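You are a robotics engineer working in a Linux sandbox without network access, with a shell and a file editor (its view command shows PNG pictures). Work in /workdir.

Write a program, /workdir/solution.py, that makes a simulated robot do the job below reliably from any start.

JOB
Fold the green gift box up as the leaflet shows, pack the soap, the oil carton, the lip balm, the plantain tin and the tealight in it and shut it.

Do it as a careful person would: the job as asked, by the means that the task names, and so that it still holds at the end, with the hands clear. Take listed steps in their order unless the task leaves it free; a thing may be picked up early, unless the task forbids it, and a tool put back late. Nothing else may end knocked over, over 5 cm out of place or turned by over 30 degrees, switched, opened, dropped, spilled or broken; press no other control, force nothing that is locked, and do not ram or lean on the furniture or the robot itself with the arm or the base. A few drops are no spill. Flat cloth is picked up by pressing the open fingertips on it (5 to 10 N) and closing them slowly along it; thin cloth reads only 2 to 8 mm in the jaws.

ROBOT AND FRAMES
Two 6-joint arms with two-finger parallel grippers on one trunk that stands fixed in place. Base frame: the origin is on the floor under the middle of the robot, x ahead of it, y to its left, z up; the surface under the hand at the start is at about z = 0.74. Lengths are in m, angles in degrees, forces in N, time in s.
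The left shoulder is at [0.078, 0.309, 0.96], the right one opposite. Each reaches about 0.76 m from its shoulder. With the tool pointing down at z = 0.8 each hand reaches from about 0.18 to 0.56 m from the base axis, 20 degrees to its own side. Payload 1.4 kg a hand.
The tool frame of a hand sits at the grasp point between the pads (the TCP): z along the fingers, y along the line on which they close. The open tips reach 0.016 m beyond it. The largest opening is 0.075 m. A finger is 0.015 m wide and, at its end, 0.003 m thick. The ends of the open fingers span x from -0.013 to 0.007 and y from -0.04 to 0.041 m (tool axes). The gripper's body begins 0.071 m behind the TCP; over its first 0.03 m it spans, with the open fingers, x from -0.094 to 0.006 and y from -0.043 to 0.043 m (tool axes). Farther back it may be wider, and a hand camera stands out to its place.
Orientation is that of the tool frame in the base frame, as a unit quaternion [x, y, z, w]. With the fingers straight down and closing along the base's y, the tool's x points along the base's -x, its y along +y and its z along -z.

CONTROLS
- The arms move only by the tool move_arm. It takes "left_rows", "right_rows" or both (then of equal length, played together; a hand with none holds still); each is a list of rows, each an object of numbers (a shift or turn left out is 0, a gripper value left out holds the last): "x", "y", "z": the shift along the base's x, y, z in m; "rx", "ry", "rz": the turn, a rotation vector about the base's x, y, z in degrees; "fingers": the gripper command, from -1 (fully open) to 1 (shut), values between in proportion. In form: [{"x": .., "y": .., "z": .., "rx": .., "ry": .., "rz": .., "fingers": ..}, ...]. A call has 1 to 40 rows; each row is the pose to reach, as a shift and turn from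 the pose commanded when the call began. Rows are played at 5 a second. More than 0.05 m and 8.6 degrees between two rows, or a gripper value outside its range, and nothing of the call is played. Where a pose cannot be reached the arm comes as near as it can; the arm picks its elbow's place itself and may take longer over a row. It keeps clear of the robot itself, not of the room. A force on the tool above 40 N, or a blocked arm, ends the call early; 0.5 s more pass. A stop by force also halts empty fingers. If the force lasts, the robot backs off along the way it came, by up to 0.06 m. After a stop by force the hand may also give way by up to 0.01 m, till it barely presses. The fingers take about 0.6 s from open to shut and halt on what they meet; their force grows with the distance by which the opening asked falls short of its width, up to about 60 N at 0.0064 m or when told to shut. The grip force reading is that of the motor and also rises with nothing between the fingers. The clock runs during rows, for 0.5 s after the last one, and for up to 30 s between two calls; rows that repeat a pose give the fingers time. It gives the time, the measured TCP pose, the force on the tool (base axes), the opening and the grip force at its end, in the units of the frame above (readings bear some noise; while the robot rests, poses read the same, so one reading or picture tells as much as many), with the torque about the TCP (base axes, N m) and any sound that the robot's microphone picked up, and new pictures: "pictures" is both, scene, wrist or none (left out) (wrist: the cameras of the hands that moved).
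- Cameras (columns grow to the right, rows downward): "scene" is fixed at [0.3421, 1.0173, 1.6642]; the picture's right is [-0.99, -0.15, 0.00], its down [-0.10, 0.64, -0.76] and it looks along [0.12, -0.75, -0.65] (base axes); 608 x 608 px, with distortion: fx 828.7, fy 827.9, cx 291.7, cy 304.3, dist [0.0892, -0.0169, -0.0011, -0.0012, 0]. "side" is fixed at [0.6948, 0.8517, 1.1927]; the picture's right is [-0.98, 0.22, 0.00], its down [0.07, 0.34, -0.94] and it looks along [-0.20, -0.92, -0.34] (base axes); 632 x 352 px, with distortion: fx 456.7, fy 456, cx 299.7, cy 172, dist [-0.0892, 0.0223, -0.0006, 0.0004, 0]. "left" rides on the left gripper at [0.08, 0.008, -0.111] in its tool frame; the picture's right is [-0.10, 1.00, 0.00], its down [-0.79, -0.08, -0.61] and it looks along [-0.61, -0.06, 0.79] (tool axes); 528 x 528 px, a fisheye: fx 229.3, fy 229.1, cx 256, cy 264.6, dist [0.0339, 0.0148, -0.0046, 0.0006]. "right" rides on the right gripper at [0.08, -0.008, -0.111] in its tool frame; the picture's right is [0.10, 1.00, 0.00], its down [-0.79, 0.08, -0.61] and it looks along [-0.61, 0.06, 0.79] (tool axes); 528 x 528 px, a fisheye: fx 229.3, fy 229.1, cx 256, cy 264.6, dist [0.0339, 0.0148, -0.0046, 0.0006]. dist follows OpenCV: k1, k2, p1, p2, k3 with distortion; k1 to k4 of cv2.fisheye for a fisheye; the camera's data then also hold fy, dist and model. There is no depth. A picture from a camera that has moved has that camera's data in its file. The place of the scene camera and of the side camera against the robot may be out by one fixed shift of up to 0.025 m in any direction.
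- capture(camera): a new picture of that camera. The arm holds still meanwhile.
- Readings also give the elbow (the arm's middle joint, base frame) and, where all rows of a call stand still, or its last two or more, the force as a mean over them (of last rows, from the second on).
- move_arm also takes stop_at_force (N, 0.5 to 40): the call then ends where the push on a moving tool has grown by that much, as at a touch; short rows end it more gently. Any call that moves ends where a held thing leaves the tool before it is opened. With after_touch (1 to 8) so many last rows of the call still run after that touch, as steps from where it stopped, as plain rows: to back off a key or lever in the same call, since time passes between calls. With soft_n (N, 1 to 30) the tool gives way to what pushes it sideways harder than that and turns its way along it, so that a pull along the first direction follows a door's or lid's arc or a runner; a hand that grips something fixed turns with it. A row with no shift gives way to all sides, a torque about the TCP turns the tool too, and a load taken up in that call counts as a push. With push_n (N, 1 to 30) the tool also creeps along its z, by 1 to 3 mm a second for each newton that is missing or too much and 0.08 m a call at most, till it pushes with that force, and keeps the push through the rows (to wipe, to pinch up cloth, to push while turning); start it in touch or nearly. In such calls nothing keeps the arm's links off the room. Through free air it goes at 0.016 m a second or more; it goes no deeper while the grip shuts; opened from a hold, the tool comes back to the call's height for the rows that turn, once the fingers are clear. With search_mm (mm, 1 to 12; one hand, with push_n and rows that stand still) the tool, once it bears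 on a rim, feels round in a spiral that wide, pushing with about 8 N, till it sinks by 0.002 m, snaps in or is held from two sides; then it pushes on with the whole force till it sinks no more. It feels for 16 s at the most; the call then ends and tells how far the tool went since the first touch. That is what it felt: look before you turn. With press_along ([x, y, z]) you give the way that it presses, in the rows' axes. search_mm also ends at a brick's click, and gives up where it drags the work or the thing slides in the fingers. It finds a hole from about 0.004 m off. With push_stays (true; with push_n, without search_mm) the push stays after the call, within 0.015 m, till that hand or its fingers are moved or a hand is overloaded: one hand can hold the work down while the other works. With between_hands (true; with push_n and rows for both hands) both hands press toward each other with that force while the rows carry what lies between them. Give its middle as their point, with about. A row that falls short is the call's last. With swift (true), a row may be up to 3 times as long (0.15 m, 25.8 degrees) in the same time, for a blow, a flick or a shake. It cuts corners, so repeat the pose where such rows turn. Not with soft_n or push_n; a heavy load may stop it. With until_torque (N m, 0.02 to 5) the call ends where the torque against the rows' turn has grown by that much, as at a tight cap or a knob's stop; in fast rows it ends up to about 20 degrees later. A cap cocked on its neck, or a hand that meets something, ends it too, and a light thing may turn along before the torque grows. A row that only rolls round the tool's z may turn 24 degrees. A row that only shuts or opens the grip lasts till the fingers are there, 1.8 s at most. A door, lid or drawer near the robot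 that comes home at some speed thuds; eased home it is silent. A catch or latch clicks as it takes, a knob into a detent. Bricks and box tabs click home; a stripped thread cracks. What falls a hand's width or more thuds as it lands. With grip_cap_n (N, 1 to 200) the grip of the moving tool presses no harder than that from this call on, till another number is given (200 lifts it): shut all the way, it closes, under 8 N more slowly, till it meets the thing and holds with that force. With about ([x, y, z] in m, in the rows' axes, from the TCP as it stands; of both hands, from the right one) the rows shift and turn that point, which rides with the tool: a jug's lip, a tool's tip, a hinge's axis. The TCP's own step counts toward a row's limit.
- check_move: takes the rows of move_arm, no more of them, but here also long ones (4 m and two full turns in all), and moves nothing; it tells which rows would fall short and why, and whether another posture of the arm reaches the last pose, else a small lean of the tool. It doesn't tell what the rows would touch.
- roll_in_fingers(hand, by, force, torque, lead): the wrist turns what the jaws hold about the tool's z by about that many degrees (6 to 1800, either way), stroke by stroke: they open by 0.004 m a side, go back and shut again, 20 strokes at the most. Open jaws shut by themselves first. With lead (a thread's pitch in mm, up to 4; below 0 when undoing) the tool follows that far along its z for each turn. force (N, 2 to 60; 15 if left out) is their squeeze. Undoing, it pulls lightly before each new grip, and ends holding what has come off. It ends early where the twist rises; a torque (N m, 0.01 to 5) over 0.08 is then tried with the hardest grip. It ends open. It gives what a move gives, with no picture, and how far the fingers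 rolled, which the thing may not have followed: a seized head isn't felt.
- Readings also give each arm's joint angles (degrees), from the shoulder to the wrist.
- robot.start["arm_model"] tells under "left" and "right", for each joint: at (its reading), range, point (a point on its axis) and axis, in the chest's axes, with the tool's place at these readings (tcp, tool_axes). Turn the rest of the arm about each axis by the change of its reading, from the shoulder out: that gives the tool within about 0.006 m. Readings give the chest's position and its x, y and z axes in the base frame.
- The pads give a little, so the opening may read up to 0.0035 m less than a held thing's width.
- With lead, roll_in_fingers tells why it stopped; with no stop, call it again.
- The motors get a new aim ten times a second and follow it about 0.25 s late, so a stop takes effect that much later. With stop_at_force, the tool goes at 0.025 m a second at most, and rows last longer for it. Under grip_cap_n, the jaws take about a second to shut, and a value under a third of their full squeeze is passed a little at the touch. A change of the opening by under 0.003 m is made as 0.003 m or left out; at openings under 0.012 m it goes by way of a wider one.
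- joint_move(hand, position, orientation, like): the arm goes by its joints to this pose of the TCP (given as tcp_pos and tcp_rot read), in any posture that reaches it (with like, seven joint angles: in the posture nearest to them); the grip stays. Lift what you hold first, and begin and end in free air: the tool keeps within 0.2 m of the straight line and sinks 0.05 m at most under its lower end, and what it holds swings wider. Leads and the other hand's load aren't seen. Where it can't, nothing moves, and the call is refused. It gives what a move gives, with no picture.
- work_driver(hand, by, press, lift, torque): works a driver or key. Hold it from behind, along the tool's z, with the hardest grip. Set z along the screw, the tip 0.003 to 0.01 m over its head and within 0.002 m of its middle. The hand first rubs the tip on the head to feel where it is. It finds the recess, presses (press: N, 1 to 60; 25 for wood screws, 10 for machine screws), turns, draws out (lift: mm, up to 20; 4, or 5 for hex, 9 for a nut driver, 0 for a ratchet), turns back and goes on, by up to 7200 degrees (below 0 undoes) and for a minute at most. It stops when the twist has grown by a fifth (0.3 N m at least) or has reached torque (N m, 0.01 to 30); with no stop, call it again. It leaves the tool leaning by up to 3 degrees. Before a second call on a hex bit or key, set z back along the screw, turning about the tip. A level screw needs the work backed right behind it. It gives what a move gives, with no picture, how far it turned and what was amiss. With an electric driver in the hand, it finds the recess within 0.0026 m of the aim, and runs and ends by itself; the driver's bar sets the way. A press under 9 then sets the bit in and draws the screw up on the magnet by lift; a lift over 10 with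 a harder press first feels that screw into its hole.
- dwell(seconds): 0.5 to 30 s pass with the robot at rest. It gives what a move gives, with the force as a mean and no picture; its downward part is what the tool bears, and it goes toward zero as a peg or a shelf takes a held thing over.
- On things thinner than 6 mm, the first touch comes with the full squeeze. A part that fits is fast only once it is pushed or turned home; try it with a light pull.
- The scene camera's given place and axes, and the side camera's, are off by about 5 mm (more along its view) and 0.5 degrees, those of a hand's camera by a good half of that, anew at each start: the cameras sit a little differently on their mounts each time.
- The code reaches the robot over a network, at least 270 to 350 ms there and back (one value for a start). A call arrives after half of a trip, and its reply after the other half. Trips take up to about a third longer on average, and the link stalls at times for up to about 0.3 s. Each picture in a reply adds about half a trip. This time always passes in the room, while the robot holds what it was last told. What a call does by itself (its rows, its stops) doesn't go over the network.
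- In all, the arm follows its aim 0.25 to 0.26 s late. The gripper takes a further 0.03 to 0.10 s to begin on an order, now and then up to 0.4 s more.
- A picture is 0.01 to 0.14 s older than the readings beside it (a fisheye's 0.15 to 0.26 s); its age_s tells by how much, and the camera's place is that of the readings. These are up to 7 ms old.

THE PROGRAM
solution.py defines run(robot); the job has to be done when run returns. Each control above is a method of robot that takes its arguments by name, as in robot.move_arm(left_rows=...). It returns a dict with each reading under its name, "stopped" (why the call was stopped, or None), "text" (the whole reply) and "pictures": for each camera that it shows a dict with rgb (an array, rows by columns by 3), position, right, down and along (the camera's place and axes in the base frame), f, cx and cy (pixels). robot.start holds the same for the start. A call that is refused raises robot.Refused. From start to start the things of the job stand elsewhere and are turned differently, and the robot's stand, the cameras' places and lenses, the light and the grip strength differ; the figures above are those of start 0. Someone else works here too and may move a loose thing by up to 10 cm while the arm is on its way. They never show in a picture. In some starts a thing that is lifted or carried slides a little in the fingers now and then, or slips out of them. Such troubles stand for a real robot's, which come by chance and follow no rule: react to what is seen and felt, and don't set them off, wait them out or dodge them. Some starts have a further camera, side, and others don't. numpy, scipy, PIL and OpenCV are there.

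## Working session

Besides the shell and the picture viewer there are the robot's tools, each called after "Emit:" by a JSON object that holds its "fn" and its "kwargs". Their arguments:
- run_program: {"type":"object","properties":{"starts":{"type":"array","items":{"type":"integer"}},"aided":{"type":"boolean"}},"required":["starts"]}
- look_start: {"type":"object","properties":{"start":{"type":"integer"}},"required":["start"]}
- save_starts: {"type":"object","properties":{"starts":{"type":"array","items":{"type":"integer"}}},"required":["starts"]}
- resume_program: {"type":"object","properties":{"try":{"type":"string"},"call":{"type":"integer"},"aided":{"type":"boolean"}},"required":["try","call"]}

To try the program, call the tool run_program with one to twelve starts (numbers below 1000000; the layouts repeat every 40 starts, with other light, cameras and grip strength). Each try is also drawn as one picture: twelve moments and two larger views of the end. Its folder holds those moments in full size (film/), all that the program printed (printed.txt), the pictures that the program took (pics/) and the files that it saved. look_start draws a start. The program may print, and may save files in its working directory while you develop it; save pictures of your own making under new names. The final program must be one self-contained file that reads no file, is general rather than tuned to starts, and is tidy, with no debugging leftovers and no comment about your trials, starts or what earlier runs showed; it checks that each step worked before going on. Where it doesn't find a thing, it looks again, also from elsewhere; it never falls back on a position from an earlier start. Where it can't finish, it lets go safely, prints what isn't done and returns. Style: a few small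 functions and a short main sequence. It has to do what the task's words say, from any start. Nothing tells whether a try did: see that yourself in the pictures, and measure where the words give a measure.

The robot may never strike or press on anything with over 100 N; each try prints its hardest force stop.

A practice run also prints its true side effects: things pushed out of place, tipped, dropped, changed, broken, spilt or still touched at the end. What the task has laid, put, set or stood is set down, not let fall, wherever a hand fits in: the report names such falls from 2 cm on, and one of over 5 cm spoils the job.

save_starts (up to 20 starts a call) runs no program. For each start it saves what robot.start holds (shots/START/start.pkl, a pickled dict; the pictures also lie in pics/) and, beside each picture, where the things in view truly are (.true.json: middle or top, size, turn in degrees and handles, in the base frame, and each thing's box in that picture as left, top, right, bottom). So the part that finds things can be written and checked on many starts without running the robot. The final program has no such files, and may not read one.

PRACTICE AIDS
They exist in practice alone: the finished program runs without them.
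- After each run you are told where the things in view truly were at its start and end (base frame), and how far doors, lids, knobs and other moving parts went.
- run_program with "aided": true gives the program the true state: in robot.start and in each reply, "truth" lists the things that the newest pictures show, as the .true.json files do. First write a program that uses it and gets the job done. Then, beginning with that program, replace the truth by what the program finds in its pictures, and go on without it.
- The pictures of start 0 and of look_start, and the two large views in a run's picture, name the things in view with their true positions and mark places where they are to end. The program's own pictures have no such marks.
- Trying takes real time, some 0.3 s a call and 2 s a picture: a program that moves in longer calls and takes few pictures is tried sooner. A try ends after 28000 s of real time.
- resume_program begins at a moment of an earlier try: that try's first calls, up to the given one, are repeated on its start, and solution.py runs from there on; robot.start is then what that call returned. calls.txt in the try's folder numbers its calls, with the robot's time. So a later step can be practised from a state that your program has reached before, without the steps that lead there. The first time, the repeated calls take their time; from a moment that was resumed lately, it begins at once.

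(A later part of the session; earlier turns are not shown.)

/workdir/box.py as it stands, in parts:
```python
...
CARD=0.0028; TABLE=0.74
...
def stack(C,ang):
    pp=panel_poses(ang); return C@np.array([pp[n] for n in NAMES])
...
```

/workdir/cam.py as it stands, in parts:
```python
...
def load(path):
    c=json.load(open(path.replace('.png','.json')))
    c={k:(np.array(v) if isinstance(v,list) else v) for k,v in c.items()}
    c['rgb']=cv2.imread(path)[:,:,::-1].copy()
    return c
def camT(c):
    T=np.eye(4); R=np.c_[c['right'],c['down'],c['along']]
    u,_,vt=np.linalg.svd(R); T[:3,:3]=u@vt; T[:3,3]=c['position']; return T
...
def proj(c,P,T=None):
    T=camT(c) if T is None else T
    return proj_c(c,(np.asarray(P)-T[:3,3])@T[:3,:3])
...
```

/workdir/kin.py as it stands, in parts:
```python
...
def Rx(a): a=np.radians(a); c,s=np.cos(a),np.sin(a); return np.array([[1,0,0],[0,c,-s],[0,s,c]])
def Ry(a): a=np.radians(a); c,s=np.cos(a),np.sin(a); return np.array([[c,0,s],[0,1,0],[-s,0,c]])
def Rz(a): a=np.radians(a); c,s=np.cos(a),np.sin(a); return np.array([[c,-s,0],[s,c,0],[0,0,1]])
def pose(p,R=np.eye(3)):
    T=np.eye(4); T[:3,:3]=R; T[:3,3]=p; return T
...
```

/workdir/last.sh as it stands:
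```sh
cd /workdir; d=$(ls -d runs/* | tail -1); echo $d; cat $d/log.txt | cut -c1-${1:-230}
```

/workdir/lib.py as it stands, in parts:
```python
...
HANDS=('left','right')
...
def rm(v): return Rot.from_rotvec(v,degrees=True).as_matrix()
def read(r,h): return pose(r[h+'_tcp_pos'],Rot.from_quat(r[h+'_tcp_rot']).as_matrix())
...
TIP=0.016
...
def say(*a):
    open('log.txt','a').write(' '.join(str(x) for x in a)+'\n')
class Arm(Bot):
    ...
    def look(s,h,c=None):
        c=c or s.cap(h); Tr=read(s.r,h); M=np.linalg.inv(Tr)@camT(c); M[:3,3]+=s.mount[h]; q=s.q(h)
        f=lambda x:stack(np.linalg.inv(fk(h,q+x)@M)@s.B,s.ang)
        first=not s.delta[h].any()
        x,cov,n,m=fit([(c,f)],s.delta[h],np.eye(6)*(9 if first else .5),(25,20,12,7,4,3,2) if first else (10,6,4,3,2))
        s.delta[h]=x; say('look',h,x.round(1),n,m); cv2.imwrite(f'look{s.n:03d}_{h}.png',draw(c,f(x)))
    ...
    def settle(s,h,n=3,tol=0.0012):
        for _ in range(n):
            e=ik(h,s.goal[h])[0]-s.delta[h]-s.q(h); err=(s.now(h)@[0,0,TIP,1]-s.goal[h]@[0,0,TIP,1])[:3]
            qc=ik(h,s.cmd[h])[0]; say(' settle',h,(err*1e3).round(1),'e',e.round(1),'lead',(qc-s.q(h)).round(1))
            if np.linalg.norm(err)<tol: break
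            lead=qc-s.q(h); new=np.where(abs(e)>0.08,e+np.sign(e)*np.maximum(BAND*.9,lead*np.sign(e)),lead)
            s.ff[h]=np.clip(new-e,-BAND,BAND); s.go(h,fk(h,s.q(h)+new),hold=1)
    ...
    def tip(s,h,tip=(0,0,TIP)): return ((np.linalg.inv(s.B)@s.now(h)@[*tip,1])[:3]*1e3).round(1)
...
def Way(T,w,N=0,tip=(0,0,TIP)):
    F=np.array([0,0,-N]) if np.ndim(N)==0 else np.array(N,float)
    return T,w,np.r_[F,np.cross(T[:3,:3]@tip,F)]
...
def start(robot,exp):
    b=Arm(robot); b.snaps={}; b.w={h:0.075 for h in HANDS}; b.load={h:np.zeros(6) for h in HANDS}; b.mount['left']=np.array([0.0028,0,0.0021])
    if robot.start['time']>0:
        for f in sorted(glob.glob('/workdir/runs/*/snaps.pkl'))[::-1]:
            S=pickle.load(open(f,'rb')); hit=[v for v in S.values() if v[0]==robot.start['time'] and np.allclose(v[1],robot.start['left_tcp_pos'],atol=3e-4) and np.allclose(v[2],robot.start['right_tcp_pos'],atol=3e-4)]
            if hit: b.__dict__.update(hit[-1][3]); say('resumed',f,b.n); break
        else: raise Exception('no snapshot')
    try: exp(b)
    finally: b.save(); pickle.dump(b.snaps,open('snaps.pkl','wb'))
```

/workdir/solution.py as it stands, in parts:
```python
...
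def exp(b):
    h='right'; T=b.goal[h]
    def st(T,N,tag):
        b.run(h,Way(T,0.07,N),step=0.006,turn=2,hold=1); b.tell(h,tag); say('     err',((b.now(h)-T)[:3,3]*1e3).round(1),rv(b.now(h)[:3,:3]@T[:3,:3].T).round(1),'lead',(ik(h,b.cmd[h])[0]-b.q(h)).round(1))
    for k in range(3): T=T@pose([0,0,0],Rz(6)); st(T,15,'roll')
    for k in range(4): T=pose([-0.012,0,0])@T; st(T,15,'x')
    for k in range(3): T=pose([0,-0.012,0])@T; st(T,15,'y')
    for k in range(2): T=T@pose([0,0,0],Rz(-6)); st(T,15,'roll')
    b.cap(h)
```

```bash
cd /workdir; cat > finger.py <<'E'
import numpy as np, cv2
from scipy.ndimage import map_coordinates
from scipy.spatial.transform import Rotation as Rot
from kin import pose
from cam import proj
# outline of a finger as its camera sees it (tool frame, mm; y from the pad's face)
OUT=np.array([[-36,0,-30],[-30,0,-22],[-26,0,-16],[-21.5,0,-10],[-18,0,-5],[-14,0,0],[-12,0,5],[-9,0,11],[-6,0.2,15],[-5,1.2,16],[-4,2.2,15.5],[6,3.2,14],[6,3.5,8],[6,4.9,0],[6,6.8,-10],[6,8.6,-16],[6,11.1,-22],[6,14.6,-30],[6,19,-38.]])
def outline(c,M,w,O):
    uv=np.array([proj(c,(O+[0,w*500,0])*[1,g,1]/1e3,M) for g in (1,-1)]); t=np.gradient(uv,axis=1)
    n=np.stack([-t[...,1],t[...,0]],-1)*np.array([-1,1])[:,None,None]
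    return uv.reshape(-1,2),(n/np.linalg.norm(n,axis=-1,keepdims=True)).reshape(-1,2)
def mount(c,M,w,O=OUT):
    V=np.log(cv2.GaussianBlur(c['rgb'].astype(np.float32),(0,0),0.7).max(-1)+60); x=np.zeros(6); sd=np.array([3,3,3,.3,.3,.3])
    at=lambda x:M@pose(x[:3]/1e3,Rot.from_rotvec(x[3:],degrees=True).as_matrix())
    for R in (18,12,8,5,3,2,2):
        uv,n=outline(c,at(x),w,O); s=np.arange(-R,R+.01,.1); Q=uv[:,None]+s[:,None]*n[:,None]
        g=lambda d:map_coordinates(V,(Q+d*n[:,None]).T[::-1],order=1).T
        G=g(1)-g(-1); G=G-.5*np.maximum(g(-2)-4.9,0); k=G.argmax(1); r=s[k]; ok=G.max(1)>.15
        J=np.array([((outline(c,at(x+e*.01),w,O)[0]-uv)*n).sum(1)/.01 for e in np.eye(6)]).T; dx=np.zeros(6)
        for _ in range(6):
            W=ok/(1+((r-J@dx)/max(R/5,.4))**2)/max(R/5,.4)**2
            dx=np.linalg.solve(J.T@(J*W[:,None])+np.diag(1/sd**2),J.T@(W*r)-x/sd**2)
        x=x+dx
    return at(x),x,np.where(ok,r-J@dx,np.nan)
E
cat > /tmp/f.py <<'E'
import sys; sys.path.insert(0,'/workdir')
from lib import *
from cam import *
import finger
from finger import *
data=[]
for s in range(40):
    st=pickle.load(open(f'/workdir/shots/{s}/start.pkl','rb'))
    for h in HANDS: c=st['pictures'][h]; data.append((c,np.linalg.inv(read(st,h))@camT(c),st[h+'_width']))
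O=OUT.copy(); c,M,w=data[1]
for it in range(6):
    res=[mount(*d,O) for d in data]; X=np.array([r[1] for r in res]); Rr=np.array([r[2] for r in res])
    print('mean',X.mean(0).round(2),'sd',X.std(0).round(2),'res',np.nanmedian(abs(Rr)).round(2),np.nanpercentile(abs(Rr),90).round(2),'good',np.percentile((abs(Rr)<.6).sum(1),[0,5,50]))
    uv,n=outline(c,M,w,O); m=X.mean(0)
    shift=((outline(c,M@pose(m[:3]/1e3,rm(m[3:])),w,O)[0]-uv)*n).sum(1); d=(np.nanmedian(Rr,0)+shift).reshape(2,-1).mean(0)
    for i in range(len(O)):
        ax=2 if 8<=i<=10 else 1; O2=O.copy(); O2[i,ax]+=.1
        k=(((outline(c,M,w,O2)[0]-uv)*n).sum(1).reshape(2,-1)[:,i]).mean()/.1
        if i<8: ax=0; O2=O.copy(); O2[i,ax]+=.1; k=(((outline(c,M,w,O2)[0]-uv)*n).sum(1).reshape(2,-1)[:,i]).mean()/.1
        O[i,ax]+=np.clip(.8*d[i]/k,-2,2)
print(O.round(1).tolist()); print(np.nanmedian(Rr,0).round(1))
for k in (6,7): print(((res[k][0]-data[k][1])[:3,3]*1e3).round(1))
print(np.where((abs(Rr)<.6).sum(1)<25))
E
python /tmp/f.py
```

```text
mean [ 0.43  0.22 -1.34 -0.22  0.03  0.02] sd [1.75 1.76 2.98 0.09 0.07 0.13] res 0.28 1.35 good [20. 23. 25.]
mean [ 0.42 -0.17 -0.61 -0.22  0.03  0.02] sd [1.77 1.77 3.1  0.1  0.08 0.15] res 0.19 0.82 good [26.   28.95 31.  ]
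mean [ 0.35 -0.13 -0.27 -0.13  0.05 -0.  ] sd [1.75 1.77 3.08 0.1  0.08 0.15] res 0.18 0.64 good [29. 31. 34.]
mean [ 0.35 -0.05 -0.08 -0.05  0.05 -0.  ] sd [1.74 1.76 3.06 0.1  0.08 0.17] res 0.18 0.6 good [28.   31.95 34.5 ]
mean [ 0.34 -0.02 -0.02 -0.02  0.05 -0.  ] sd [1.73 1.78 3.05 0.1  0.09 0.17] res 0.18 0.59 good [30. 31. 35.]
mean [ 0.35 -0.03  0.01 -0.02  0.05 -0.  ] sd [1.73 1.79 3.04 0.1  0.09 0.17] res 0.18 0.6 good [29. 31. 35.]
[[-35.9, 0.0, -30.0], [-31.0, 0.0, -22.0], [-27.2, 0.0, -16.0], [-23.5, 0.0, -10.0], [-20.4, 0.0, -5.0], [-17.1, 0.0, 0.0], [-12.9, 0.0, 5.0], [-7.8, 0.0, 11.0], [-6.0, 0.2, 14.1], [-5.0, 1.2, 18.6], [-4.0, 2.2, 21.6], [6.0, 0.1, 14.0], [6.0, 3.6, 8.0], [6.0, 5.1, 0.0], [6.0, 6.9, -10.0], [6.0, 8.9, -16.0], [6.0, 11.4, -22.0], [6.0, 14.8, -30.0], [6.0, 18.1, -38.0]]
[ 0.   0.   0.   0.   0.   0.   0.  -0.1 -0.  -0.  -0.  -0.  -0.1 -0.   0.   0.   0.   0.   0.   0.   0.  -0.   0.  -0.  -0.  -0.   0.1 -0.   0.   0.1  0.1  0.1  0.  -0.  -0.  -0.  -0.  -0. ]
[3.5 0.  0. ]
[ 0.  -1.  -3.3]
(array([], dtype=int64),)
```

```bash
cd /workdir; python - <<'E'
import re
s=open('finger.py').read()
s=re.sub(r"OUT=np.array\(.*\)\n","OUT=np.array([[-35.9,0,-30],[-31,0,-22],[-27.2,0,-16],[-23.5,0,-10],[-20.4,0,-5],[-17.1,0,0],[-12.9,0,5],[-7.8,0,11],[-5,.3,16],[6,3.3,13],[6,3.6,8],[6,5.1,0],[6,6.9,-10],[6,8.9,-16],[6,11.4,-22],[6,14.8,-30],[6,18.1,-38.]])\n",s)
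open('finger.py','w').write(s)
s=open('/tmp/f.py').read().replace("8<=i<=10","i==8").replace("range(6)","range(4)"); open('/tmp/f.py','w').write(s)
E
python /tmp/f.py
```

```text
mean [ 0.42 -0.02  0.15  0.02  0.03  0.03] sd [1.76 1.75 3.02 0.1  0.08 0.15] res 0.14 0.52 good [25. 27. 30.]
mean [ 0.41  0.01 -0.1  -0.02  0.04  0.02] sd [1.76 1.77 3.05 0.11 0.08 0.14] res 0.16 0.67 good [24. 27. 30.]
mean [ 0.42 -0.03 -0.17 -0.06  0.03  0.03] sd [1.76 1.76 3.06 0.11 0.08 0.14] res 0.16 0.63 good [25.  27.  30.5]
mean [ 0.38 -0.03 -0.1  -0.04  0.04  0.01] sd [1.74 1.75 3.06 0.11 0.08 0.15] res 0.15 0.52 good [28. 29. 32.]
[[-36.1, 0.0, -30.0], [-31.1, 0.0, -22.0], [-27.3, 0.0, -16.0], [-23.6, 0.0, -10.0], [-20.3, 0.0, -5.0], [-17.1, 0.0, 0.0], [-12.9, 0.0, 5.0], [-7.6, 0.0, 11.0], [-5.0, 0.3, 15.4], [6.0, -0.3, 13.0], [6.0, 3.6, 8.0], [6.0, 5.1, 0.0], [6.0, 6.9, -10.0], [6.0, 8.9, -16.0], [6.0, 11.4, -22.0], [6.0, 14.8, -30.0], [6.0, 18.1, -38.0]]
[-0.  -0.1 -0.  -0.  -0.   0.   0.  -0.1 -0.1  0.2 -0.1 -0.  -0.  -0.  -0.   0.   0.  -0.  -0.1 -0.1 -0.  -0.  -0.1 -0.   0.  -0.1  0.2  0.  -0.  -0.  -0.  -0.  -0.  -0.1]
[ 3.4 -0.   0.2]
[ 0.5 -1.1 -3.7]
(array([], dtype=int64),)
```

```bash
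cd /workdir; python - <<'E'
import re
s=open('finger.py').read()
s=re.sub(r"OUT=np.array\(.*\)\n","OUT=np.array([[-36,0,-30],[-31.1,0,-22],[-27.3,0,-16],[-23.6,0,-10],[-20.3,0,-5],[-17.1,0,0],[-12.9,0,5],[-7.6,0,11],[-5,.3,15.4],[6,3.6,8],[6,5.1,0],[6,6.9,-10],[6,8.9,-16],[6,11.4,-22],[6,14.8,-30],[6,18.1,-38.]])\n",s)
open('finger.py','w').write(s)
s=open('lib.py').read()
s=s.replace("M=np.linalg.inv(Tr)@camT(c); M[:3,3]+=s.mount[h];","M=np.linalg.inv(Tr)@camT(c)@s.mount[h];")
s=s.replace("b.mount['left']=np.array([0.0028,0,0.0021])","""
    if robot.start['time']==0:
        import finger
        for h in HANDS:
            c=robot.start['pictures'][h]; M=np.linalg.inv(read(robot.start,h))@camT(c); b.mount[h]=np.linalg.inv(M)@finger.mount(c,M,robot.start[h+'_width'])[0]""")
open('lib.py','w').write(s)
E
python /tmp/f.py | head -4
cat > ops.py <<'E'
from lib import *
def frame(head,cs,beta,phi):
    """tool rotation: closing line across a crease whose outward heading is head; leaning inward by phi"""
    return Rz(head)@Ry(-phi)@Rx(beta)@Rz(90*cs)@D
def anchored(b,p,head,cs,beta,phi,w,N=0,z=CARD,wcmd=None):
    R=frame(head,cs,beta,phi); n=Rz(head)@Ry(-phi)@[1,0,0]; tip=R.T@(-n*(w/2+0.0012))+[-0.002,0,TIP]
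    return Way(b.at([*p,z],R,tip),w if wcmd is None else wcmd,N,tip)
def tips(b,h):
    w=b.r[h+'_width']; return [b.tip(h,(-0.002,g*w/2,TIP)) for g in (1,-1)]
def tell(b,h,tag):
    A,C=tips(b,h); say(b.n,tag,h[0],A,C,'F',np.round(b.r[h+'_ft_force']),'w %.1f'%(b.r[h+'_width']*1e3),'g',b.r[h+'_gripper_force'],b.box['centre'][:2],b.box['yaw'],b.box['tilt'],{k:round(v) for k,v in b.ang.items() if abs(v)>0.7})
def crop(b,h,name):
    cv2.imwrite(name+'.png',b.r['pictures'][h]['rgb'][:,:,::-1])
E
cat > solution.py <<'E'
import sys; sys.path.insert(0,'/workdir')
from ops import *
def run(robot): start(robot,exp)
def exp(b):
    h='right'; head,cs,beta=-90,1,15; p=(0,-0.2386+0.022); w=0.066
    A=lambda phi,w,N=0,z=CARD,wcmd=None:anchored(b,p,head,cs,beta,phi,w,N,z,wcmd)
    b.run(h,A(-2.4,w,z=0.10),pic='wrist',hold=2); b.look(h,b.r['pictures'][h])
    b.run(h,A(-2.4,w,z=0.025),pic='wrist',hold=2); b.look(h,b.r['pictures'][h]); tell(b,h,'over')
    b.run(h,A(-2.4,w),A(-2.4,w,10),step=0.008,hold=2); tell(b,h,'down')
    b.w[h]=0
    b.run(h,A(-2.4,w,10,wcmd=0),hold=3,grip_cap_n=4); tell(b,h,'squeeze')
    for phi in (0,3,6,12,20,30,40):
        b.run(h,A(phi,b.r[h+'_width'],10,wcmd=0),turn=1.5 if phi<10 else 3,hold=1,pic='wrist' if phi in (6,40) else 'none'); tell(b,h,'phi%d'%phi)
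    w=b.r[h+'_width']; b.w[h]=0.075
    b.run(h,A(40,w,5,wcmd=0.075),hold=3,grip_cap_n=200); tell(b,h,'open')
E
```

```text
mean [0.37 0.03 0.05 0.03 0.05 0.01] sd [1.74 1.75 3.06 0.11 0.09 0.15] res 0.16 0.56 good [25.   26.95 29.  ]
mean [0.43 0.05 0.13 0.05 0.03 0.03] sd [1.77 1.75 3.03 0.08 0.09 0.15] res 0.17 0.71 good [23. 25. 28.]
mean [ 0.42  0.   -0.02 -0.01  0.03  0.02] sd [1.77 1.77 3.04 0.09 0.09 0.15] res 0.14 0.51 good [23. 25. 28.]
mean [nan nan nan nan nan nan] sd [nan nan nan nan nan nan] res nan nan good [0. 0. 0.]/tmp/f.py:15: RuntimeWarning: All-NaN slice encountered
  shift=((outline(c,M@pose(m[:3]/1e3,rm(m[3:])),w,O)[0]-uv)*n).sum(1); d=(np.nanmedian(Rr,0)+shift).reshape(2,-1).mean(0)
/tmp/f.py:13: RuntimeWarning: All-NaN slice encountered
  print('mean',X.mean(0).round(2),'sd',X.std(0).round(2),'res',np.nanmedian(abs(Rr)).round(2),np.nanpercentile(abs(Rr),90).round(2),'good',np.percentile((abs(Rr)<.6).sum(1),[0,5,50]))
numpy/lib/_nanfunctions_impl.py:1406: RuntimeWarning: All-NaN slice encountered
  return _nanquantile_unchecked(
/tmp/f.py:21: RuntimeWarning: All-NaN slice encountered
  print(O.round(1).tolist()); print(np.nanmedian(Rr,0).round(1))
```

Emit:
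{"fn": "run_program", "kwargs": {"starts": [3], "aided": true}}

```text
start 3: the program ran to its end; ended at 30 s after 12 calls; force stops 0; side effects: gift box lid is still touched; picture: runs/014_start3/film.png
truly, at the start (base frame, m): green gift box middle [0.477, 0.001, 0.741], turned 172.0 degrees; soap middle [0.408, 0.374, 0.75], turned 77.0 degrees; green gift box inside top [0.477, -0.001, 0.743], turned 172.0 degrees; oil carton middle [0.396, -0.38, 0.751], turned -65.0 degrees; lip balm middle [0.394, -0.317, 0.751], turned -94.0 degrees; plantain tin middle [0.339, 0.295, 0.749], turned -113.0 degrees; tealight middle [0.486, 0.3, 0.748], turned -102.0 degrees; green gift box right back ear middle [0.34, -0.071, 0.741], turned to 0.0 degrees (shut 90.0, open 0.0); green gift box right lid wing middle [0.337, -0.161, 0.741], turned to 0.0 degrees (shut 90.0, open 0.0); green gift box right side middle [0.353, 0.019, 0.741], turned to 0.0 degrees (shut 90.0, open 0.0); green gift box back wall middle [0.464, -0.089, 0.741], turned to -0.0 degrees (shut 90.0, open 0.0); green gift box right front ear middle [0.366, 0.11, 0.741], turned to -0.0 degrees (shut 90.0, open 0.0); green gift box lid middle [0.452, -0.175, 0.741], turned to -0.0 degrees (shut 90.0, open 0.0); green gift box lid flap middle [0.44, -0.255, 0.741], turned to 0.0 degrees (shut 90.0, open 0.0); green gift box front wall middle [0.491, 0.091, 0.741], turned to -0.0 degrees (shut 90.0, open 0.0); green gift box wall top middle [0.495, 0.119, 0.741], turned to -0.0 degrees (shut 90.0, open 0.0)
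truly, at the end (base frame, m): green gift box middle [0.476, -0.009, 0.742], turned 172.0 degrees; soap middle [0.408, 0.374, 0.75], turned 77.0 degrees; green gift box inside top [0.476, -0.011, 0.743], turned 172.0 degrees; oil carton middle [0.396, -0.38, 0.751], turned -65.0 degrees; lip balm middle [0.394, -0.317, 0.751], turned -94.0 degrees; plantain tin middle [0.339, 0.295, 0.749], turned -113.0 degrees; tealight middle [0.486, 0.3, 0.748], turned -102.0 degrees; green gift box lid flap middle [0.44, -0.266, 0.742], turned to 0.8 degrees (shut 90.0, open 0.0); green gift box lid middle [0.451, -0.185, 0.741], turned to -0.0 degrees (shut 90.0, open 0.0); green gift box right lid wing middle [0.337, -0.171, 0.742], turned to 0.2 degrees (shut 90.0, open 0.0); green gift box left lid wing middle [0.565, -0.204, 0.742], turned to 0.1 degrees (shut 90.0, open 0.0); green gift box back wall middle [0.464, -0.1, 0.741], turned to -0.0 degrees (shut 90.0, open 0.0); green gift box right back ear middle [0.339, -0.081, 0.742], turned to 0.0 degrees (shut 90.0, open 0.0); green gift box left back ear middle [0.588, -0.117, 0.742], turned to -0.0 degrees (shut 90.0, open 0.0); green gift box right side middle [0.352, 0.008, 0.742], turned to 0.0 degrees (shut 90.0, open 0.0); green gift box left side middle [0.601, -0.027, 0.742], turned to 0.0 degrees (shut 90.0, open 0.0)
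truly, parts that move: green gift box right back ear turns from 90 (shut) to 0 (open) degrees: 0 at the start, 0 to 0 on the way, 0 at the end; green gift box right lid wing turns from 90 (shut) to 0 (open) degrees: 0 at the start, 0 to 0.2 on the way, 0.2 at the end; green gift box right side turns from 90 (shut) to 0 (open) degrees: 0 at the start, 0 to 0 on the way, 0 at the end; green gift box back wall turns from 90 (shut) to 0 (open) degrees: -0 at the start, -0.1 to -0 on the way, -0 at the end; green gift box right front ear turns from 90 (shut) to 0 (open) degrees: -0 at the start, -0 to -0 on the way, -0 at the end; green gift box lid turns from 90 (shut) to 0 (open) degrees: -0 at the start, -0 to -0 on the way, -0 at the end; green gift box lid flap turns from 90 (shut) to 0 (open) degrees: 0 at the start, 0 to 5.2 on the way, 0.8 at the end; green gift box front wall turns from 90 (shut) to 0 (open) degrees: -0 at the start, -0 to -0 on the way, -0 at the end
```

```bash
cd /workdir; ./last.sh 200
```

```text
runs/014_start3
look right [ 0.4  0.4 -0.3  0.5  0.4  2.9] 241 267
look right [ 0.4  0.4 -0.6  0.8  0.4  2.9] 184 240
2 over r [  -2.5 -220.    22.8] [  -2.6 -285.9   20.4] F [1. 1. 3.] w 66.0 g 0.0 [0.477, 0.001] 172.0 0 {}
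3 down r [  -4.4 -221.5    1.4] [  -4.4 -287.5   -0.6] F [ 1.  0. 16.] w 66.0 g 0.1 [0.477, 0.001] 172.0 0 {}
4 squeeze r [  -4.6 -221.7    1.3] [  -4.5 -285.3   -0.5] F [ 2.  2. 17.] w 63.6 g 3.9 [0.477, 0.0] 172.0 0 {}
5 phi0 r [  -5.4 -220.4    1.6] [  -5.2 -274.5    1.4] F [-6. -3. 13.] w 54.1 g 8.2 [0.477, -0.001] 172.0 0 {}
6 phi3 r [  -5.5 -219.4    1.9] [  -5.2 -273.5    4.6] F [-6. -4. 15.] w 54.1 g 6.4 [0.477, -0.001] 172.0 0 {'flap': 5}
7 phi6 r [  -5.4 -221.3    2.1] [  -5.2 -255.1    5.3] F [-6. -2. 12.] w 34.0 g 0.1 [0.477, -0.003] 172.0 0 {'flap': 1}
8 phi12 r [  -5.2 -222.1    2.7] [  -5.1 -224.7    3.2] F [-4. -2. 11.] w 2.7 g 0.0 [0.477, -0.008] 172.0 0 {'flap': 1}
9 phi20 r [  -5.4 -218.6    2.3] [  -5.4 -218.6    2.3] F [-5. -3. 12.] w 0.0 g 41.4 [0.476, -0.009] 172.0 0 {'flap': 1}
10 phi30 r [  -6.1 -218.     2.2] [  -6.1 -218.     2.2] F [-5. -4. 12.] w 0.0 g 41.1 [0.476, -0.009] 172.0 0 {'flap': 1}
11 phi40 r [  -6.9 -217.4    2.3] [  -6.9 -217.4    2.3] F [-5. -5. 11.] w 0.0 g 41.3 [0.476, -0.009] 172.0 0 {'flap': 1}
12 open r [  -6.6 -216.5    2. ] [  -3.1 -265.6   57.4] F [-7. -7. 12.] w 74.1 g 0.1 [0.476, -0.009] 172.0 0 {'flap': 1}
```

```bash
cd /workdir; cat > solution.py <<'E'
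import sys; sys.path.insert(0,'/workdir')
from ops import *
def run(robot): start(robot,exp)
def exp(b):
    h='right'; head,cs=-90,1; p=(0,-0.2386+0.025); w=0.066
    for cap,N,phi0,beta,pos in [(8,12,-2.4,15,0),(200,12,-2.4,15,1),(8,12,-4,0,0),(14,20,-3.5,0,0),(200,20,-4,0,1)]:
        say('--',cap,N,phi0,beta,pos)
        A=lambda phi,w,N=0,z=CARD,wcmd=None:anchored(b,p,head,cs,beta,phi,w,N,z,wcmd)
        w=0.070
        b.run(h,A(phi0,w,z=0.02),hold=3,grip_cap_n=200); b.settle(h,1)
        b.run(h,A(phi0,w),A(phi0,w,N),step=0.008,hold=2); tell(b,h,'down')
        if pos:
            b.run(h,A(phi0,0.056,N),hold=2); tell(b,h,'squeeze')
            b.run(h,A(4,0.053,N),turn=1.5,hold=0); tell(b,h,'4')
            b.run(h,A(12,0.048,N),turn=1.5,hold=0); tell(b,h,'12')
        else:
            b.w[h]=0
            b.run(h,A(phi0,0.06,N,wcmd=0),hold=3,grip_cap_n=cap); tell(b,h,'squeeze')
            b.run(h,A(4,b.r[h+'_width'],N,wcmd=0),turn=1.5,hold=0); tell(b,h,'4')
            b.run(h,A(12,b.r[h+'_width'],N,wcmd=0),turn=1.5,hold=0); tell(b,h,'12')
        if b.ang['flap']>10:
            for phi in (25,40):
                w=b.r[h+'_width']-0.004; b.run(h,A(phi,w,N,wcmd=w if pos else 0),turn=3,hold=0,pic='wrist'); tell(b,h,str(phi))
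            break
        b.run(h,Way(b.goal[h],b.r[h+'_width']),Way(pose([0,0,0.02])@b.goal[h],b.r[h+'_width']))
E
```

```text
(no output)
```

Emit:
{"fn": "resume_program", "kwargs": {"try": "runs/014_start3", "call": 2, "aided": true}}

```text
start 3: the program ran to its end; ended at 35 s after 15 calls; force stops 0; side effects: gift box lid is still touched; picture: runs/015_start3/film.png
truly, at the start (base frame, m): green gift box middle [0.477, 0.001, 0.741], turned 172.0 degrees; soap middle [0.408, 0.374, 0.75], turned 77.0 degrees; green gift box inside top [0.477, -0.001, 0.743], turned 172.0 degrees; oil carton middle [0.396, -0.38, 0.751], turned -65.0 degrees; lip balm middle [0.394, -0.317, 0.751], turned -94.0 degrees; plantain tin middle [0.339, 0.295, 0.749], turned -113.0 degrees; tealight middle [0.486, 0.3, 0.748], turned -102.0 degrees; green gift box right back ear middle [0.34, -0.071, 0.741], turned to 0.0 degrees (shut 90.0, open 0.0); green gift box right lid wing middle [0.337, -0.161, 0.741], turned to 0.0 degrees (shut 90.0, open 0.0); green gift box right side middle [0.353, 0.019, 0.741], turned to 0.0 degrees (shut 90.0, open 0.0); green gift box back wall middle [0.464, -0.089, 0.741], turned to -0.0 degrees (shut 90.0, open 0.0); green gift box right front ear middle [0.366, 0.11, 0.741], turned to -0.0 degrees (shut 90.0, open 0.0); green gift box lid middle [0.452, -0.175, 0.741], turned to -0.0 degrees (shut 90.0, open 0.0); green gift box lid flap middle [0.44, -0.255, 0.741], turned to 0.0 degrees (shut 90.0, open 0.0); green gift box front wall middle [0.491, 0.091, 0.741], turned to -0.0 degrees (shut 90.0, open 0.0); green gift box wall top middle [0.495, 0.119, 0.741], turned to -0.0 degrees (shut 90.0, open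 0.0)
truly, at the end (base frame, m): green gift box middle [0.475, -0.008, 0.742], turned 172.0 degrees; soap middle [0.408, 0.374, 0.75], turned 77.0 degrees; green gift box inside top [0.475, -0.01, 0.743], turned 172.0 degrees; oil carton middle [0.396, -0.38, 0.751], turned -65.0 degrees; lip balm middle [0.394, -0.317, 0.751], turned -94.0 degrees; plantain tin middle [0.339, 0.295, 0.749], turned -113.0 degrees; tealight middle [0.486, 0.3, 0.748], turned -102.0 degrees; green gift box lid flap middle [0.44, -0.265, 0.744], turned to 7.2 degrees (shut 90.0, open 0.0); green gift box lid middle [0.451, -0.184, 0.741], turned to -0.0 degrees (shut 90.0, open 0.0); green gift box right lid wing middle [0.337, -0.171, 0.742], turned to 0.3 degrees (shut 90.0, open 0.0); green gift box left lid wing middle [0.565, -0.203, 0.742], turned to 0.2 degrees (shut 90.0, open 0.0); green gift box back wall middle [0.463, -0.099, 0.742], turned to -0.0 degrees (shut 90.0, open 0.0); green gift box right back ear middle [0.338, -0.081, 0.742], turned to 0.0 degrees (shut 90.0, open 0.0); green gift box left back ear middle [0.588, -0.115, 0.742], turned to -0.0 degrees (shut 90.0, open 0.0); green gift box right side middle [0.35, 0.009, 0.742], turned to 0.1 degrees (shut 90.0, open 0.0); green gift box left side middle [0.6, -0.026, 0.742], turned to 0.0 degrees (shut 90.0, open 0.0)
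truly, parts that move: green gift box right back ear turns from 90 (shut) to 0 (open) degrees: 0 at the start, 0 to 0 on the way, 0 at the end; green gift box right lid wing turns from 90 (shut) to 0 (open) degrees: 0 at the start, 0 to 0.3 on the way, 0.3 at the end; green gift box right side turns from 90 (shut) to 0 (open) degrees: 0 at the start, 0 to 0.1 on the way, 0.1 at the end; green gift box back wall turns from 90 (shut) to 0 (open) degrees: -0 at the start, -0.1 to -0 on the way, -0 at the end; green gift box right front ear turns from 90 (shut) to 0 (open) degrees: -0 at the start, -0 to -0 on the way, -0 at the end; green gift box lid turns from 90 (shut) to 0 (open) degrees: -0 at the start, -0 to -0 on the way, -0 at the end; green gift box lid flap turns from 90 (shut) to 0 (open) degrees: 0 at the start, 0 to 19.9 on the way, 7.2 at the end; green gift box front wall turns from 90 (shut) to 0 (open) degrees: -0 at the start, -0 to -0 on the way, -0 at the end
```

```bash
cd /workdir; ./last.sh 200
```

```text
runs/015_start3
resumed /workdir/runs/014_start3/snaps.pkl 2
-- 8 12 -2.4 15 0
 settle right [-2.8 -0.3 -2.2] e [-0.  -0.3 -0.1 -0.3 -0.   0.1] lead [ 0.4  1.   0.8 -0.9 -0.4  0.3]
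5 down r [  -5.8 -217.     1.1] [  -5.7 -287.    -0.9] F [-0.  0. 18.] w 70.0 g 0.1 [0.477, 0.001] 172.0 0 {}
6 squeeze r [  -5.5 -217.8    1.2] [  -5.5 -274.8   -0.5] F [-5. -3. 16.] w 57.1 g 9.3 [0.477, -0.001] 172.0 0 {}
7 4 r [  -5.7 -216.9    1.4] [  -5.6 -273.6    5.3] F [-5. -3. 16.] w 56.8 g 7.7 [0.477, -0.001] 172.0 0 {'flap': 8}
8 12 r [  -5.9 -216.8    2.4] [  -5.4 -257.1   10.6] F [-6. -2. 15.] w 41.1 g 0.0 [0.477, -0.003] 172.0 0 {}
-- 200 12 -2.4 15 1
 settle right [-3.1 -1.4 -1.8] e [ 0.  -0.  -0.4  0.  -0.3  0.1] lead [-0.4 -1.3  0.5 -0.6 -0.8 -0.6]
12 down r [  -4.9 -217.6    1.6] [  -5.2 -286.9   -0.8] F [-1.  2. 18.] w 69.4 g 0.0 [0.477, -0.005] 172.0 0 {}
13 squeeze r [  -3.8 -216.7    1.3] [  -3.7 -274.2   -0.1] F [-5. -4. 16.] w 57.5 g 6.1 [0.475, -0.008] 172.0 0 {'flap': 1}
14 4 r [  -3.9 -218.5    1.7] [  -3.9 -273.1    6. ] F [-5. -5. 15.] w 54.7 g 9.0 [0.475, -0.008] 172.0 0 {'flap': 9}
15 12 r [  -4.1 -222.1    2.2] [  -4.2 -269.8   13.2] F [-6. -5. 14.] w 49.0 g 6.8 [0.475, -0.008] 172.0 0 {'flap': 20}
16 25 r [  -4.8 -222.1    2.4] [  -3.7 -262.5   22.5] F [-4. -5. 14.] w 45.2 g 0.0 [0.475, -0.008] 172.0 0 {'flap': 7}
17 40 r [  -5.7 -221.3    2.7] [  -4.5 -252.6   29.9] F [-3. -5. 12.] w 41.5 g 0.1 [0.475, -0.008] 172.0 0 {'flap': 7}
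```

```bash
cd /workdir; cat > solution.py <<'E'
import sys; sys.path.insert(0,'/workdir')
from ops import *
def run(robot): start(robot,exp)
def exp(b):
    h='right'; head,cs,beta=-90,1,15; p=(0,-0.2386+0.025); N=14; phi0=-2.4
    A=lambda phi,w,N=0,z=CARD,wcmd=None:anchored(b,p,head,cs,beta,phi,w,N,z,wcmd)
    for k in range(4):
        w=b.r[h+'_width']
        if w>0.04:
            b.run(h,A(15,w-0.002,N,wcmd=0),A(35,w-0.008,N,wcmd=0),turn=6,hold=0,pic='wrist'); tell(b,h,'35')
        w=0.070; b.w[h]=w
        b.run(h,A(b.r[h+'_width']>0.04 and 25 or 10,b.r[h+'_width'],3,wcmd=w),A(phi0,w,z=0.02),hold=2,grip_cap_n=200); tell(b,h,'back')
        b.run(h,A(phi0,w),A(phi0,w,N),step=0.008,hold=1)
        b.w[h]=0
        b.run(h,A(phi0,0.06,N,wcmd=0),hold=4,grip_cap_n=8); tell(b,h,'squeeze')
        if b.ang['flap']>60: b.cap(h); break
E
```

```text
(no output)
```

Emit:
{"fn": "resume_program", "kwargs": {"try": "runs/015_start3", "call": 6, "aided": true}}

```text
start 3: the program ran to its end; ended at 52 s after 16 calls; force stops 0; side effects: gift box lid is still touched; gift box flap is still touched; picture: runs/016_start3/film.png
truly, at the start (base frame, m): green gift box middle [0.477, 0.001, 0.741], turned 172.0 degrees; soap middle [0.408, 0.374, 0.75], turned 77.0 degrees; green gift box inside top [0.477, -0.001, 0.743], turned 172.0 degrees; oil carton middle [0.396, -0.38, 0.751], turned -65.0 degrees; lip balm middle [0.394, -0.317, 0.751], turned -94.0 degrees; plantain tin middle [0.339, 0.295, 0.749], turned -113.0 degrees; tealight middle [0.486, 0.3, 0.748], turned -102.0 degrees; green gift box right back ear middle [0.34, -0.071, 0.741], turned to 0.0 degrees (shut 90.0, open 0.0); green gift box right lid wing middle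 [0.337, -0.161, 0.741], turned to 0.0 degrees (shut 90.0, open 0.0); green gift box right side middle [0.353, 0.019, 0.741], turned to 0.0 degrees (shut 90.0, open 0.0); green gift box back wall middle [0.464, -0.089, 0.741], turned to -0.0 degrees (shut 90.0, open 0.0); green gift box right front ear middle [0.366, 0.11, 0.741], turned to -0.0 degrees (shut 90.0, open 0.0); green gift box lid middle [0.452, -0.175, 0.741], turned to -0.0 degrees (shut 90.0, open 0.0); green gift box lid flap middle [0.44, -0.255, 0.741], turned to 0.0 degrees (shut 90.0, open 0.0); green gift box front wall middle [0.491, 0.091, 0.741], turned to -0.0 degrees (shut 90.0, open 0.0); green gift box wall top middle [0.495, 0.119, 0.741], turned to -0.0 degrees (shut 90.0, open 0.0)
truly, at the end (base frame, m): green gift box middle [0.476, -0.006, 0.742], turned 172.0 degrees; soap middle [0.408, 0.374, 0.75], turned 77.0 degrees; green gift box inside top [0.476, -0.008, 0.743], turned 172.0 degrees; oil carton middle [0.396, -0.38, 0.751], turned -65.0 degrees; lip balm middle [0.395, -0.319, 0.751], turned -96.0 degrees; plantain tin middle [0.339, 0.295, 0.749], turned -113.0 degrees; tealight middle [0.486, 0.3, 0.748], turned -102.0 degrees; green gift box lid flap middle [0.439, -0.261, 0.748], turned to 19.7 degrees (shut 90.0, open 0.0); green gift box lid middle [0.45, -0.181, 0.741], turned to -0.0 degrees (shut 90.0, open 0.0); green gift box right lid wing middle [0.336, -0.168, 0.742], turned to 0.3 degrees (shut 90.0, open 0.0); green gift box left lid wing middle [0.564, -0.201, 0.742], turned to 0.3 degrees (shut 90.0, open 0.0); green gift box back wall middle [0.463, -0.096, 0.742], turned to -0.0 degrees (shut 90.0, open 0.0); green gift box right back ear middle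 [0.338, -0.078, 0.742], turned to 0.0 degrees (shut 90.0, open 0.0); green gift box left back ear middle [0.587, -0.114, 0.742], turned to 0.0 degrees (shut 90.0, open 0.0); green gift box right side middle [0.351, 0.012, 0.742], turned to 0.0 degrees (shut 90.0, open 0.0); green gift box left side middle [0.601, -0.024, 0.742], turned to 0.0 degrees (shut 90.0, open 0.0)
truly, parts that move: green gift box right back ear turns from 90 (shut) to 0 (open) degrees: 0 at the start, 0 to 0 on the way, 0 at the end; green gift box right lid wing turns from 90 (shut) to 0 (open) degrees: 0 at the start, 0 to 0.3 on the way, 0.3 at the end; green gift box right side turns from 90 (shut) to 0 (open) degrees: 0 at the start, 0 to 0 on the way, 0 at the end; green gift box back wall turns from 90 (shut) to 0 (open) degrees: -0 at the start, -0.1 to -0 on the way, -0 at the end; green gift box right front ear turns from 90 (shut) to 0 (open) degrees: -0 at the start, -0 to -0 on the way, -0 at the end; green gift box lid turns from 90 (shut) to 0 (open) degrees: -0 at the start, -0 to -0 on the way, -0 at the end; green gift box lid flap turns from 90 (shut) to 0 (open) degrees: 0 at the start, 0 to 51 on the way, 19.7 at the end; green gift box front wall turns from 90 (shut) to 0 (open) degrees: -0 at the start, -0 to -0 on the way, -0 at the end
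```

```bash
cd /workdir; ./last.sh 200
```

```text
runs/016_start3
resumed /workdir/runs/015_start3/snaps.pkl 6
7 35 r [  -7.8 -214.5    2.9] [  -7.1 -239.1   19.3] F [-1. -2. 13.] w 29.6 g 0.0 [0.477, -0.003] 172.0 0 {'flap': 1}
8 back r [  -1.9 -216.4   19.2] [  -1.8 -286.4   16.5] F [ 7.  2. -2.] w 70.0 g 0.0 [0.477, -0.004] 172.0 0 {'flap': 1}
10 squeeze r [  -4.6 -216.6    0.8] [  -4.4 -274.6   -0.9] F [-4. -3. 18.] w 58.1 g 12.0 [0.476, -0.006] 172.0 0 {'flap': 1}
11 35 r [  -6.8 -212.7    2.7] [  -6.1 -240.7   21.4] F [-4. -2. 13.] w 33.7 g 0.1 [0.476, -0.008] 172.0 0 {'flap': 4}
12 back r [  -2.5 -215.6   18.8] [  -2.4 -285.2   16.3] F [ 5.  1. -3.] w 69.7 g 0.1 [0.476, -0.009] 172.0 0 {'flap': 4}
14 squeeze r [  -6.1 -215.5    0.8] [  -5.8 -274.7   -0.8] F [-4. -2. 18.] w 59.2 g 11.7 [0.475, -0.012] 172.0 0 {'flap': 4}
15 35 r [  -8.  -212.4    2.3] [  -6.8 -246.    24.9] F [-6. -2. 16.] w 40.5 g 0.0 [0.475, -0.013] 172.0 0 {'flap': 8}
16 back r [  -2.7 -215.6   18.8] [  -2.9 -285.6   16.3] F [ 8.  2. -4.] w 70.0 g 0.1 [0.475, -0.014] 172.0 0 {'flap': 8}
18 squeeze r [  -5.1 -216.2    1. ] [  -5.1 -274.9   -0.5] F [-5. -1. 18.] w 58.8 g 9.6 [0.474, -0.017] 172.0 0 {'flap': 8}
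19 35 r [  -8.  -221.5    2.5] [  -6.9 -258.    28. ] F [-3. -3. 14.] w 44.5 g 3.0 [0.475, -0.015] 172.0 0 {'flap': 51}
20 back r [  -2.4 -226.4   18.2] [  -2.5 -296.7   15.7] F [ 6.  1. -2.] w 70.4 g 0.0 [0.476, -0.005] 172.0 0 {'flap': 20}
22 squeeze r [  -8.3 -221.6    1. ] [  -8.2 -272.3   -0.7] F [-4. -4. 23.] w 50.7 g 12.9 [0.476, -0.006] 172.0 0 {'flap': 20}
```

```bash
cd /workdir; cat >> ops.py <<'E'
def stroke(b,h,mid,head,L,th0,cs,beta,N=14,H=2,lean=34,finish=0,tag=''):
    """mid: point on the crease; edge lifted by the outer pad while the inner tip holds the blank"""
    out=Rz(head)@[1,0,0]; h0=L*np.sin(np.radians(th0))+0.0028*(th0<8)*0
    def A(d,phi,w,N=0,z=CARD,H=0):
        T,_,load=anchored(b,np.array(mid)-out[:2]*(d+0.0012),head,cs,beta,phi,w,N*np.array([0,0,-1.])-H*b.B[:3,:3]@out,z); return T,w,load
    run=L*np.cos(np.radians(th0)); w=0.073; d0=w-run-0.006; d1=min(d0-0.004,0.024); d0=d1+0.004; w=d0+run+0.006
    b.run(h,A(d0,-2.4,w,z=0.018),hold=2,pic='wrist'); b.look(h,b.r['pictures'][h]); b.goal[h]=A(d0,-2.4,w,z=0.018)[0]; b.settle(h,1)
    ways=[A(d0,-2.4,w),A(d0,-2.4,w,N),A(d0,-2.4,w,N)]
    b.run(h,*ways,step=0.008,hold=0); tell(b,h,'down')
    ways=[A(d1,-2.4,d1+run,N,H=H)]*3; up=h0+0.0005
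    for s in np.linspace(0,1,9)[1:]:
        d=d1+(0.002-d1)*s; phi=-2.4+(lean+2.4)*s; c,sn=np.cos(np.radians(phi)),np.sin(np.radians(phi))
        across=up+d*sn+CARD*c   # edge's distance from the closing line through the crease
        ways.append(A(d,phi,d*c-CARD*sn+np.sqrt(L*L-across**2),N,H=H))
    b.run(h,*ways,hold=0,pic='wrist'); tell(b,h,'lean')
    w=ways[-1][1]
    if finish:
        b.run(h,A(0.002,lean,w,3),A(0.002,finish-90,0.012,0),A(0.002,finish-90,0.0,0),hold=3,pic='wrist'); tell(b,h,'pinch')
        b.run(h,A(0.003,finish-90,0.012,0,z=0.006),A(0.006,0,0.016,z=0.008),A(0.006,0,0.016,z=0.07),hold=1); tell(b,h,'up')
    else:
        b.run(h,A(0.004,lean,w+0.006,2),A(0.012,lean/2,0.073,0,z=0.012),A(0.02,0,0.073,z=0.018),hold=1); tell(b,h,'back')
E
cat > solution.py <<'E'
import sys; sys.path.insert(0,'/workdir')
from ops import *
def run(robot): start(robot,exp)
def exp(b):
    for k in range(3):
        th=b.ang['flap']
        stroke(b,'right',(0,-0.2386),-90,0.0374,th,1,15,finish=130*(th>17))
        if th>17: break
E
```

```text
(no output)
```

Emit:
{"fn": "resume_program", "kwargs": {"try": "runs/014_start3", "call": 2, "aided": true}}

```text
start 3: the program ran to its end; ended at 39 s after 15 calls; force stops 2, the hardest at 40 N; side effects: none; picture: runs/017_start3/film.png
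truly, at the start (base frame, m): green gift box middle [0.477, 0.001, 0.741], turned 172.0 degrees; soap middle [0.408, 0.374, 0.75], turned 77.0 degrees; green gift box inside top [0.477, -0.001, 0.743], turned 172.0 degrees; oil carton middle [0.396, -0.38, 0.751], turned -65.0 degrees; lip balm middle [0.394, -0.317, 0.751], turned -94.0 degrees; plantain tin middle [0.339, 0.295, 0.749], turned -113.0 degrees; tealight middle [0.486, 0.3, 0.748], turned -102.0 degrees; green gift box right back ear middle [0.34, -0.071, 0.741], turned to 0.0 degrees (shut 90.0, open 0.0); green gift box right lid wing middle [0.337, -0.161, 0.741], turned to 0.0 degrees (shut 90.0, open 0.0); green gift box right side middle [0.353, 0.019, 0.741], turned to 0.0 degrees (shut 90.0, open 0.0); green gift box back wall middle [0.464, -0.089, 0.741], turned to -0.0 degrees (shut 90.0, open 0.0); green gift box right front ear middle [0.366, 0.11, 0.741], turned to -0.0 degrees (shut 90.0, open 0.0); green gift box lid middle [0.452, -0.175, 0.741], turned to -0.0 degrees (shut 90.0, open 0.0); green gift box lid flap middle [0.44, -0.255, 0.741], turned to 0.0 degrees (shut 90.0, open 0.0); green gift box front wall middle [0.491, 0.091, 0.741], turned to -0.0 degrees (shut 90.0, open 0.0); green gift box wall top middle [0.495, 0.119, 0.741], turned to -0.0 degrees (shut 90.0, open 0.0)
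truly, at the end (base frame, m): green gift box middle [0.478, 0.004, 0.742], turned 172.0 degrees; soap middle [0.408, 0.374, 0.75], turned 77.0 degrees; green gift box inside top [0.477, 0.002, 0.743], turned 172.0 degrees; oil carton middle [0.396, -0.38, 0.751], turned -65.0 degrees; lip balm middle [0.394, -0.317, 0.751], turned -94.0 degrees; plantain tin middle [0.339, 0.295, 0.749], turned -113.0 degrees; tealight middle [0.486, 0.3, 0.748], turned -102.0 degrees; green gift box lid flap middle [0.441, -0.252, 0.742], turned to 0.9 degrees (shut 90.0, open 0.0); green gift box lid middle [0.452, -0.171, 0.742], turned to 0.0 degrees (shut 90.0, open 0.0); green gift box right lid wing middle [0.338, -0.158, 0.742], turned to 0.3 degrees (shut 90.0, open 0.0); green gift box left lid wing middle [0.566, -0.191, 0.742], turned to 0.3 degrees (shut 90.0, open 0.0); green gift box back wall middle [0.465, -0.086, 0.742], turned to -0.0 degrees (shut 90.0, open 0.0); green gift box right back ear middle [0.34, -0.068, 0.742], turned to 0.1 degrees (shut 90.0, open 0.0); green gift box left back ear middle [0.589, -0.104, 0.742], turned to 0.1 degrees (shut 90.0, open 0.0); green gift box right side middle [0.353, 0.022, 0.742], turned to 0.0 degrees (shut 90.0, open 0.0); green gift box left side middle [0.603, -0.014, 0.742], turned to 0.0 degrees (shut 90.0, open 0.0)
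truly, parts that move: green gift box right back ear turns from 90 (shut) to 0 (open) degrees: 0 at the start, 0 to 0.1 on the way, 0.1 at the end; green gift box right lid wing turns from 90 (shut) to 0 (open) degrees: 0 at the start, 0 to 0.3 on the way, 0.3 at the end; green gift box right side turns from 90 (shut) to 0 (open) degrees: 0 at the start, 0 to 0 on the way, 0 at the end; green gift box back wall turns from 90 (shut) to 0 (open) degrees: -0 at the start, -0 to -0 on the way, -0 at the end; green gift box right front ear turns from 90 (shut) to 0 (open) degrees: -0 at the start, -0 to -0 on the way, -0 at the end; green gift box lid turns from 90 (shut) to 0 (open) degrees: -0 at the start, -0 to -0 on the way, 0 at the end; green gift box lid flap turns from 90 (shut) to 0 (open) degrees: 0 at the start, 0 to 0.9 on the way, 0.9 at the end; green gift box front wall turns from 90 (shut) to 0 (open) degrees: -0 at the start, -0 to -0 on the way, -0 at the end
```

```bash
cd /workdir; ./last.sh 200
```

```text
runs/017_start3
resumed /workdir/runs/014_start3/snaps.pkl 2
look right [ 0.   0.4 -0.7  0.8  0.3  2.8] 173 232
 settle right [-1.5 -3.7 -1.7] e [ 0.5 -0.3  0.  -0.2  0.1  0.4] lead [ 0.6  1.1  0.8 -0.9  0.5  0.9]
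5 down r [  -4.1 -211.9    1. ] [  -4.4 -283.    -1. ] F [ 2.  2. 21.] w 71.1 g 0.1 [0.477, 0.001] 172.0 0 {}
NOTE 6 ['stops so far: 1, the hardest at 40 N', 'stopped in row 2 (right hand): the force on the tool passed its limit at 40 N (the readings are from after the stop); the commanded pose is now the mea
STOP 6 stopped in row 2 (right hand): the force on the tool passed its limit at 40 N (the readings are from after the stop); the commanded pose is now the measured one
6 lean r [  -3.4 -213.2    3.8] [  -3.7 -276.1    1.7] F [-1. -1.  4.] w 62.9 g 5.9 [0.477, -0.001] 172.0 0 {}
NOTE 7 ['stops so far: 1, the hardest at 40 N']
7 back r [  -4.3 -227.1   12.7] [  -4.4 -300.5   14. ] F [ 8.  3. -3.] w 73.4 g 0.1 [0.478, 0.005] 172.0 0 {'flap': 1}
NOTE 8 ['stops so far: 1, the hardest at 40 N']
look right [-0.1  0.5 -0.9  0.8  0.4  2.5] 175 234
 settle right [-1.7 -1.  -4.1] e [-0.  -0.6 -0.   0.2 -0.2  0.4] lead [ 0.3  0.8 -1.1 -0.4 -0.7  0.8]
NOTE 9 ['stops so far: 1, the hardest at 40 N']
NOTE 10 ['stops so far: 1, the hardest at 40 N']
10 down r [  -4.6 -211.9    1. ] [  -4.9 -285.3   -0.8] F [-1.  1. 21.] w 73.4 g 0.1 [0.478, 0.005] 172.0 0 {'flap': 1}
NOTE 11 ['stops so far: 1, the hardest at 40 N']
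11 lean r [  -5.4 -223.6    2.1] [  -4.4 -254.8   20.9] F [-4. -3. 16.] w 36.4 g 0.1 [0.478, 0.006] 172.0 0 {}
NOTE 12 ['stops so far: 1, the hardest at 40 N']
12 back r [  -3.9 -220.1   13.3] [  -3.8 -293.2   14.5] F [ 7.  2. -3.] w 73.1 g 0.1 [0.478, 0.004] 172.0 0 {}
NOTE 13 ['stops so far: 1, the hardest at 40 N']
look right [ 0.2  0.6 -0.9  0.8  0.5  2.6] 179 242
 settle right [-3.7  0.4 -4.1] e [-0.1 -0.5 -0.2  0.   0.1  0.1] lead [-0.2 -0.9  0.7 -0.7 -0.4  0.9]
NOTE 14 ['stops so far: 1, the hardest at 40 N']
NOTE 15 ['stops so far: 2, the hardest at 40 N', 'stopped in row 4 (right hand): the force on the tool passed its limit at 40 N (the readings are from after the stop); the commanded pose is now the me
STOP 15 stopped in row 4 (right hand): the force on the tool passed its limit at 40 N (the readings are from after the stop); the commanded pose is now the measured one
15 down r [  -1.8 -211.9    4.1] [  -2.3 -284.7    1.4] F [-0.  0.  2.] w 72.8 g 0.0 [0.478, 0.004] 172.0 0 {}
NOTE 16 ['stops so far: 2, the hardest at 40 N']
16 lean r [  -4.7 -221.6    1.8] [  -3.7 -255.    21.6] F [-3. -3. 16.] w 38.8 g 0.0 [0.478, 0.005] 172.0 0 {'flap': 1}
NOTE 17 ['stops so far: 2, the hardest at 40 N']
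17 back r [  -2.4 -221.1   15.6] [  -2.5 -293.9   16.5] F [ 7.  2. -3.] w 72.8 g 0.1 [0.478, 0.004] 172.0 0 {'flap': 1}
```

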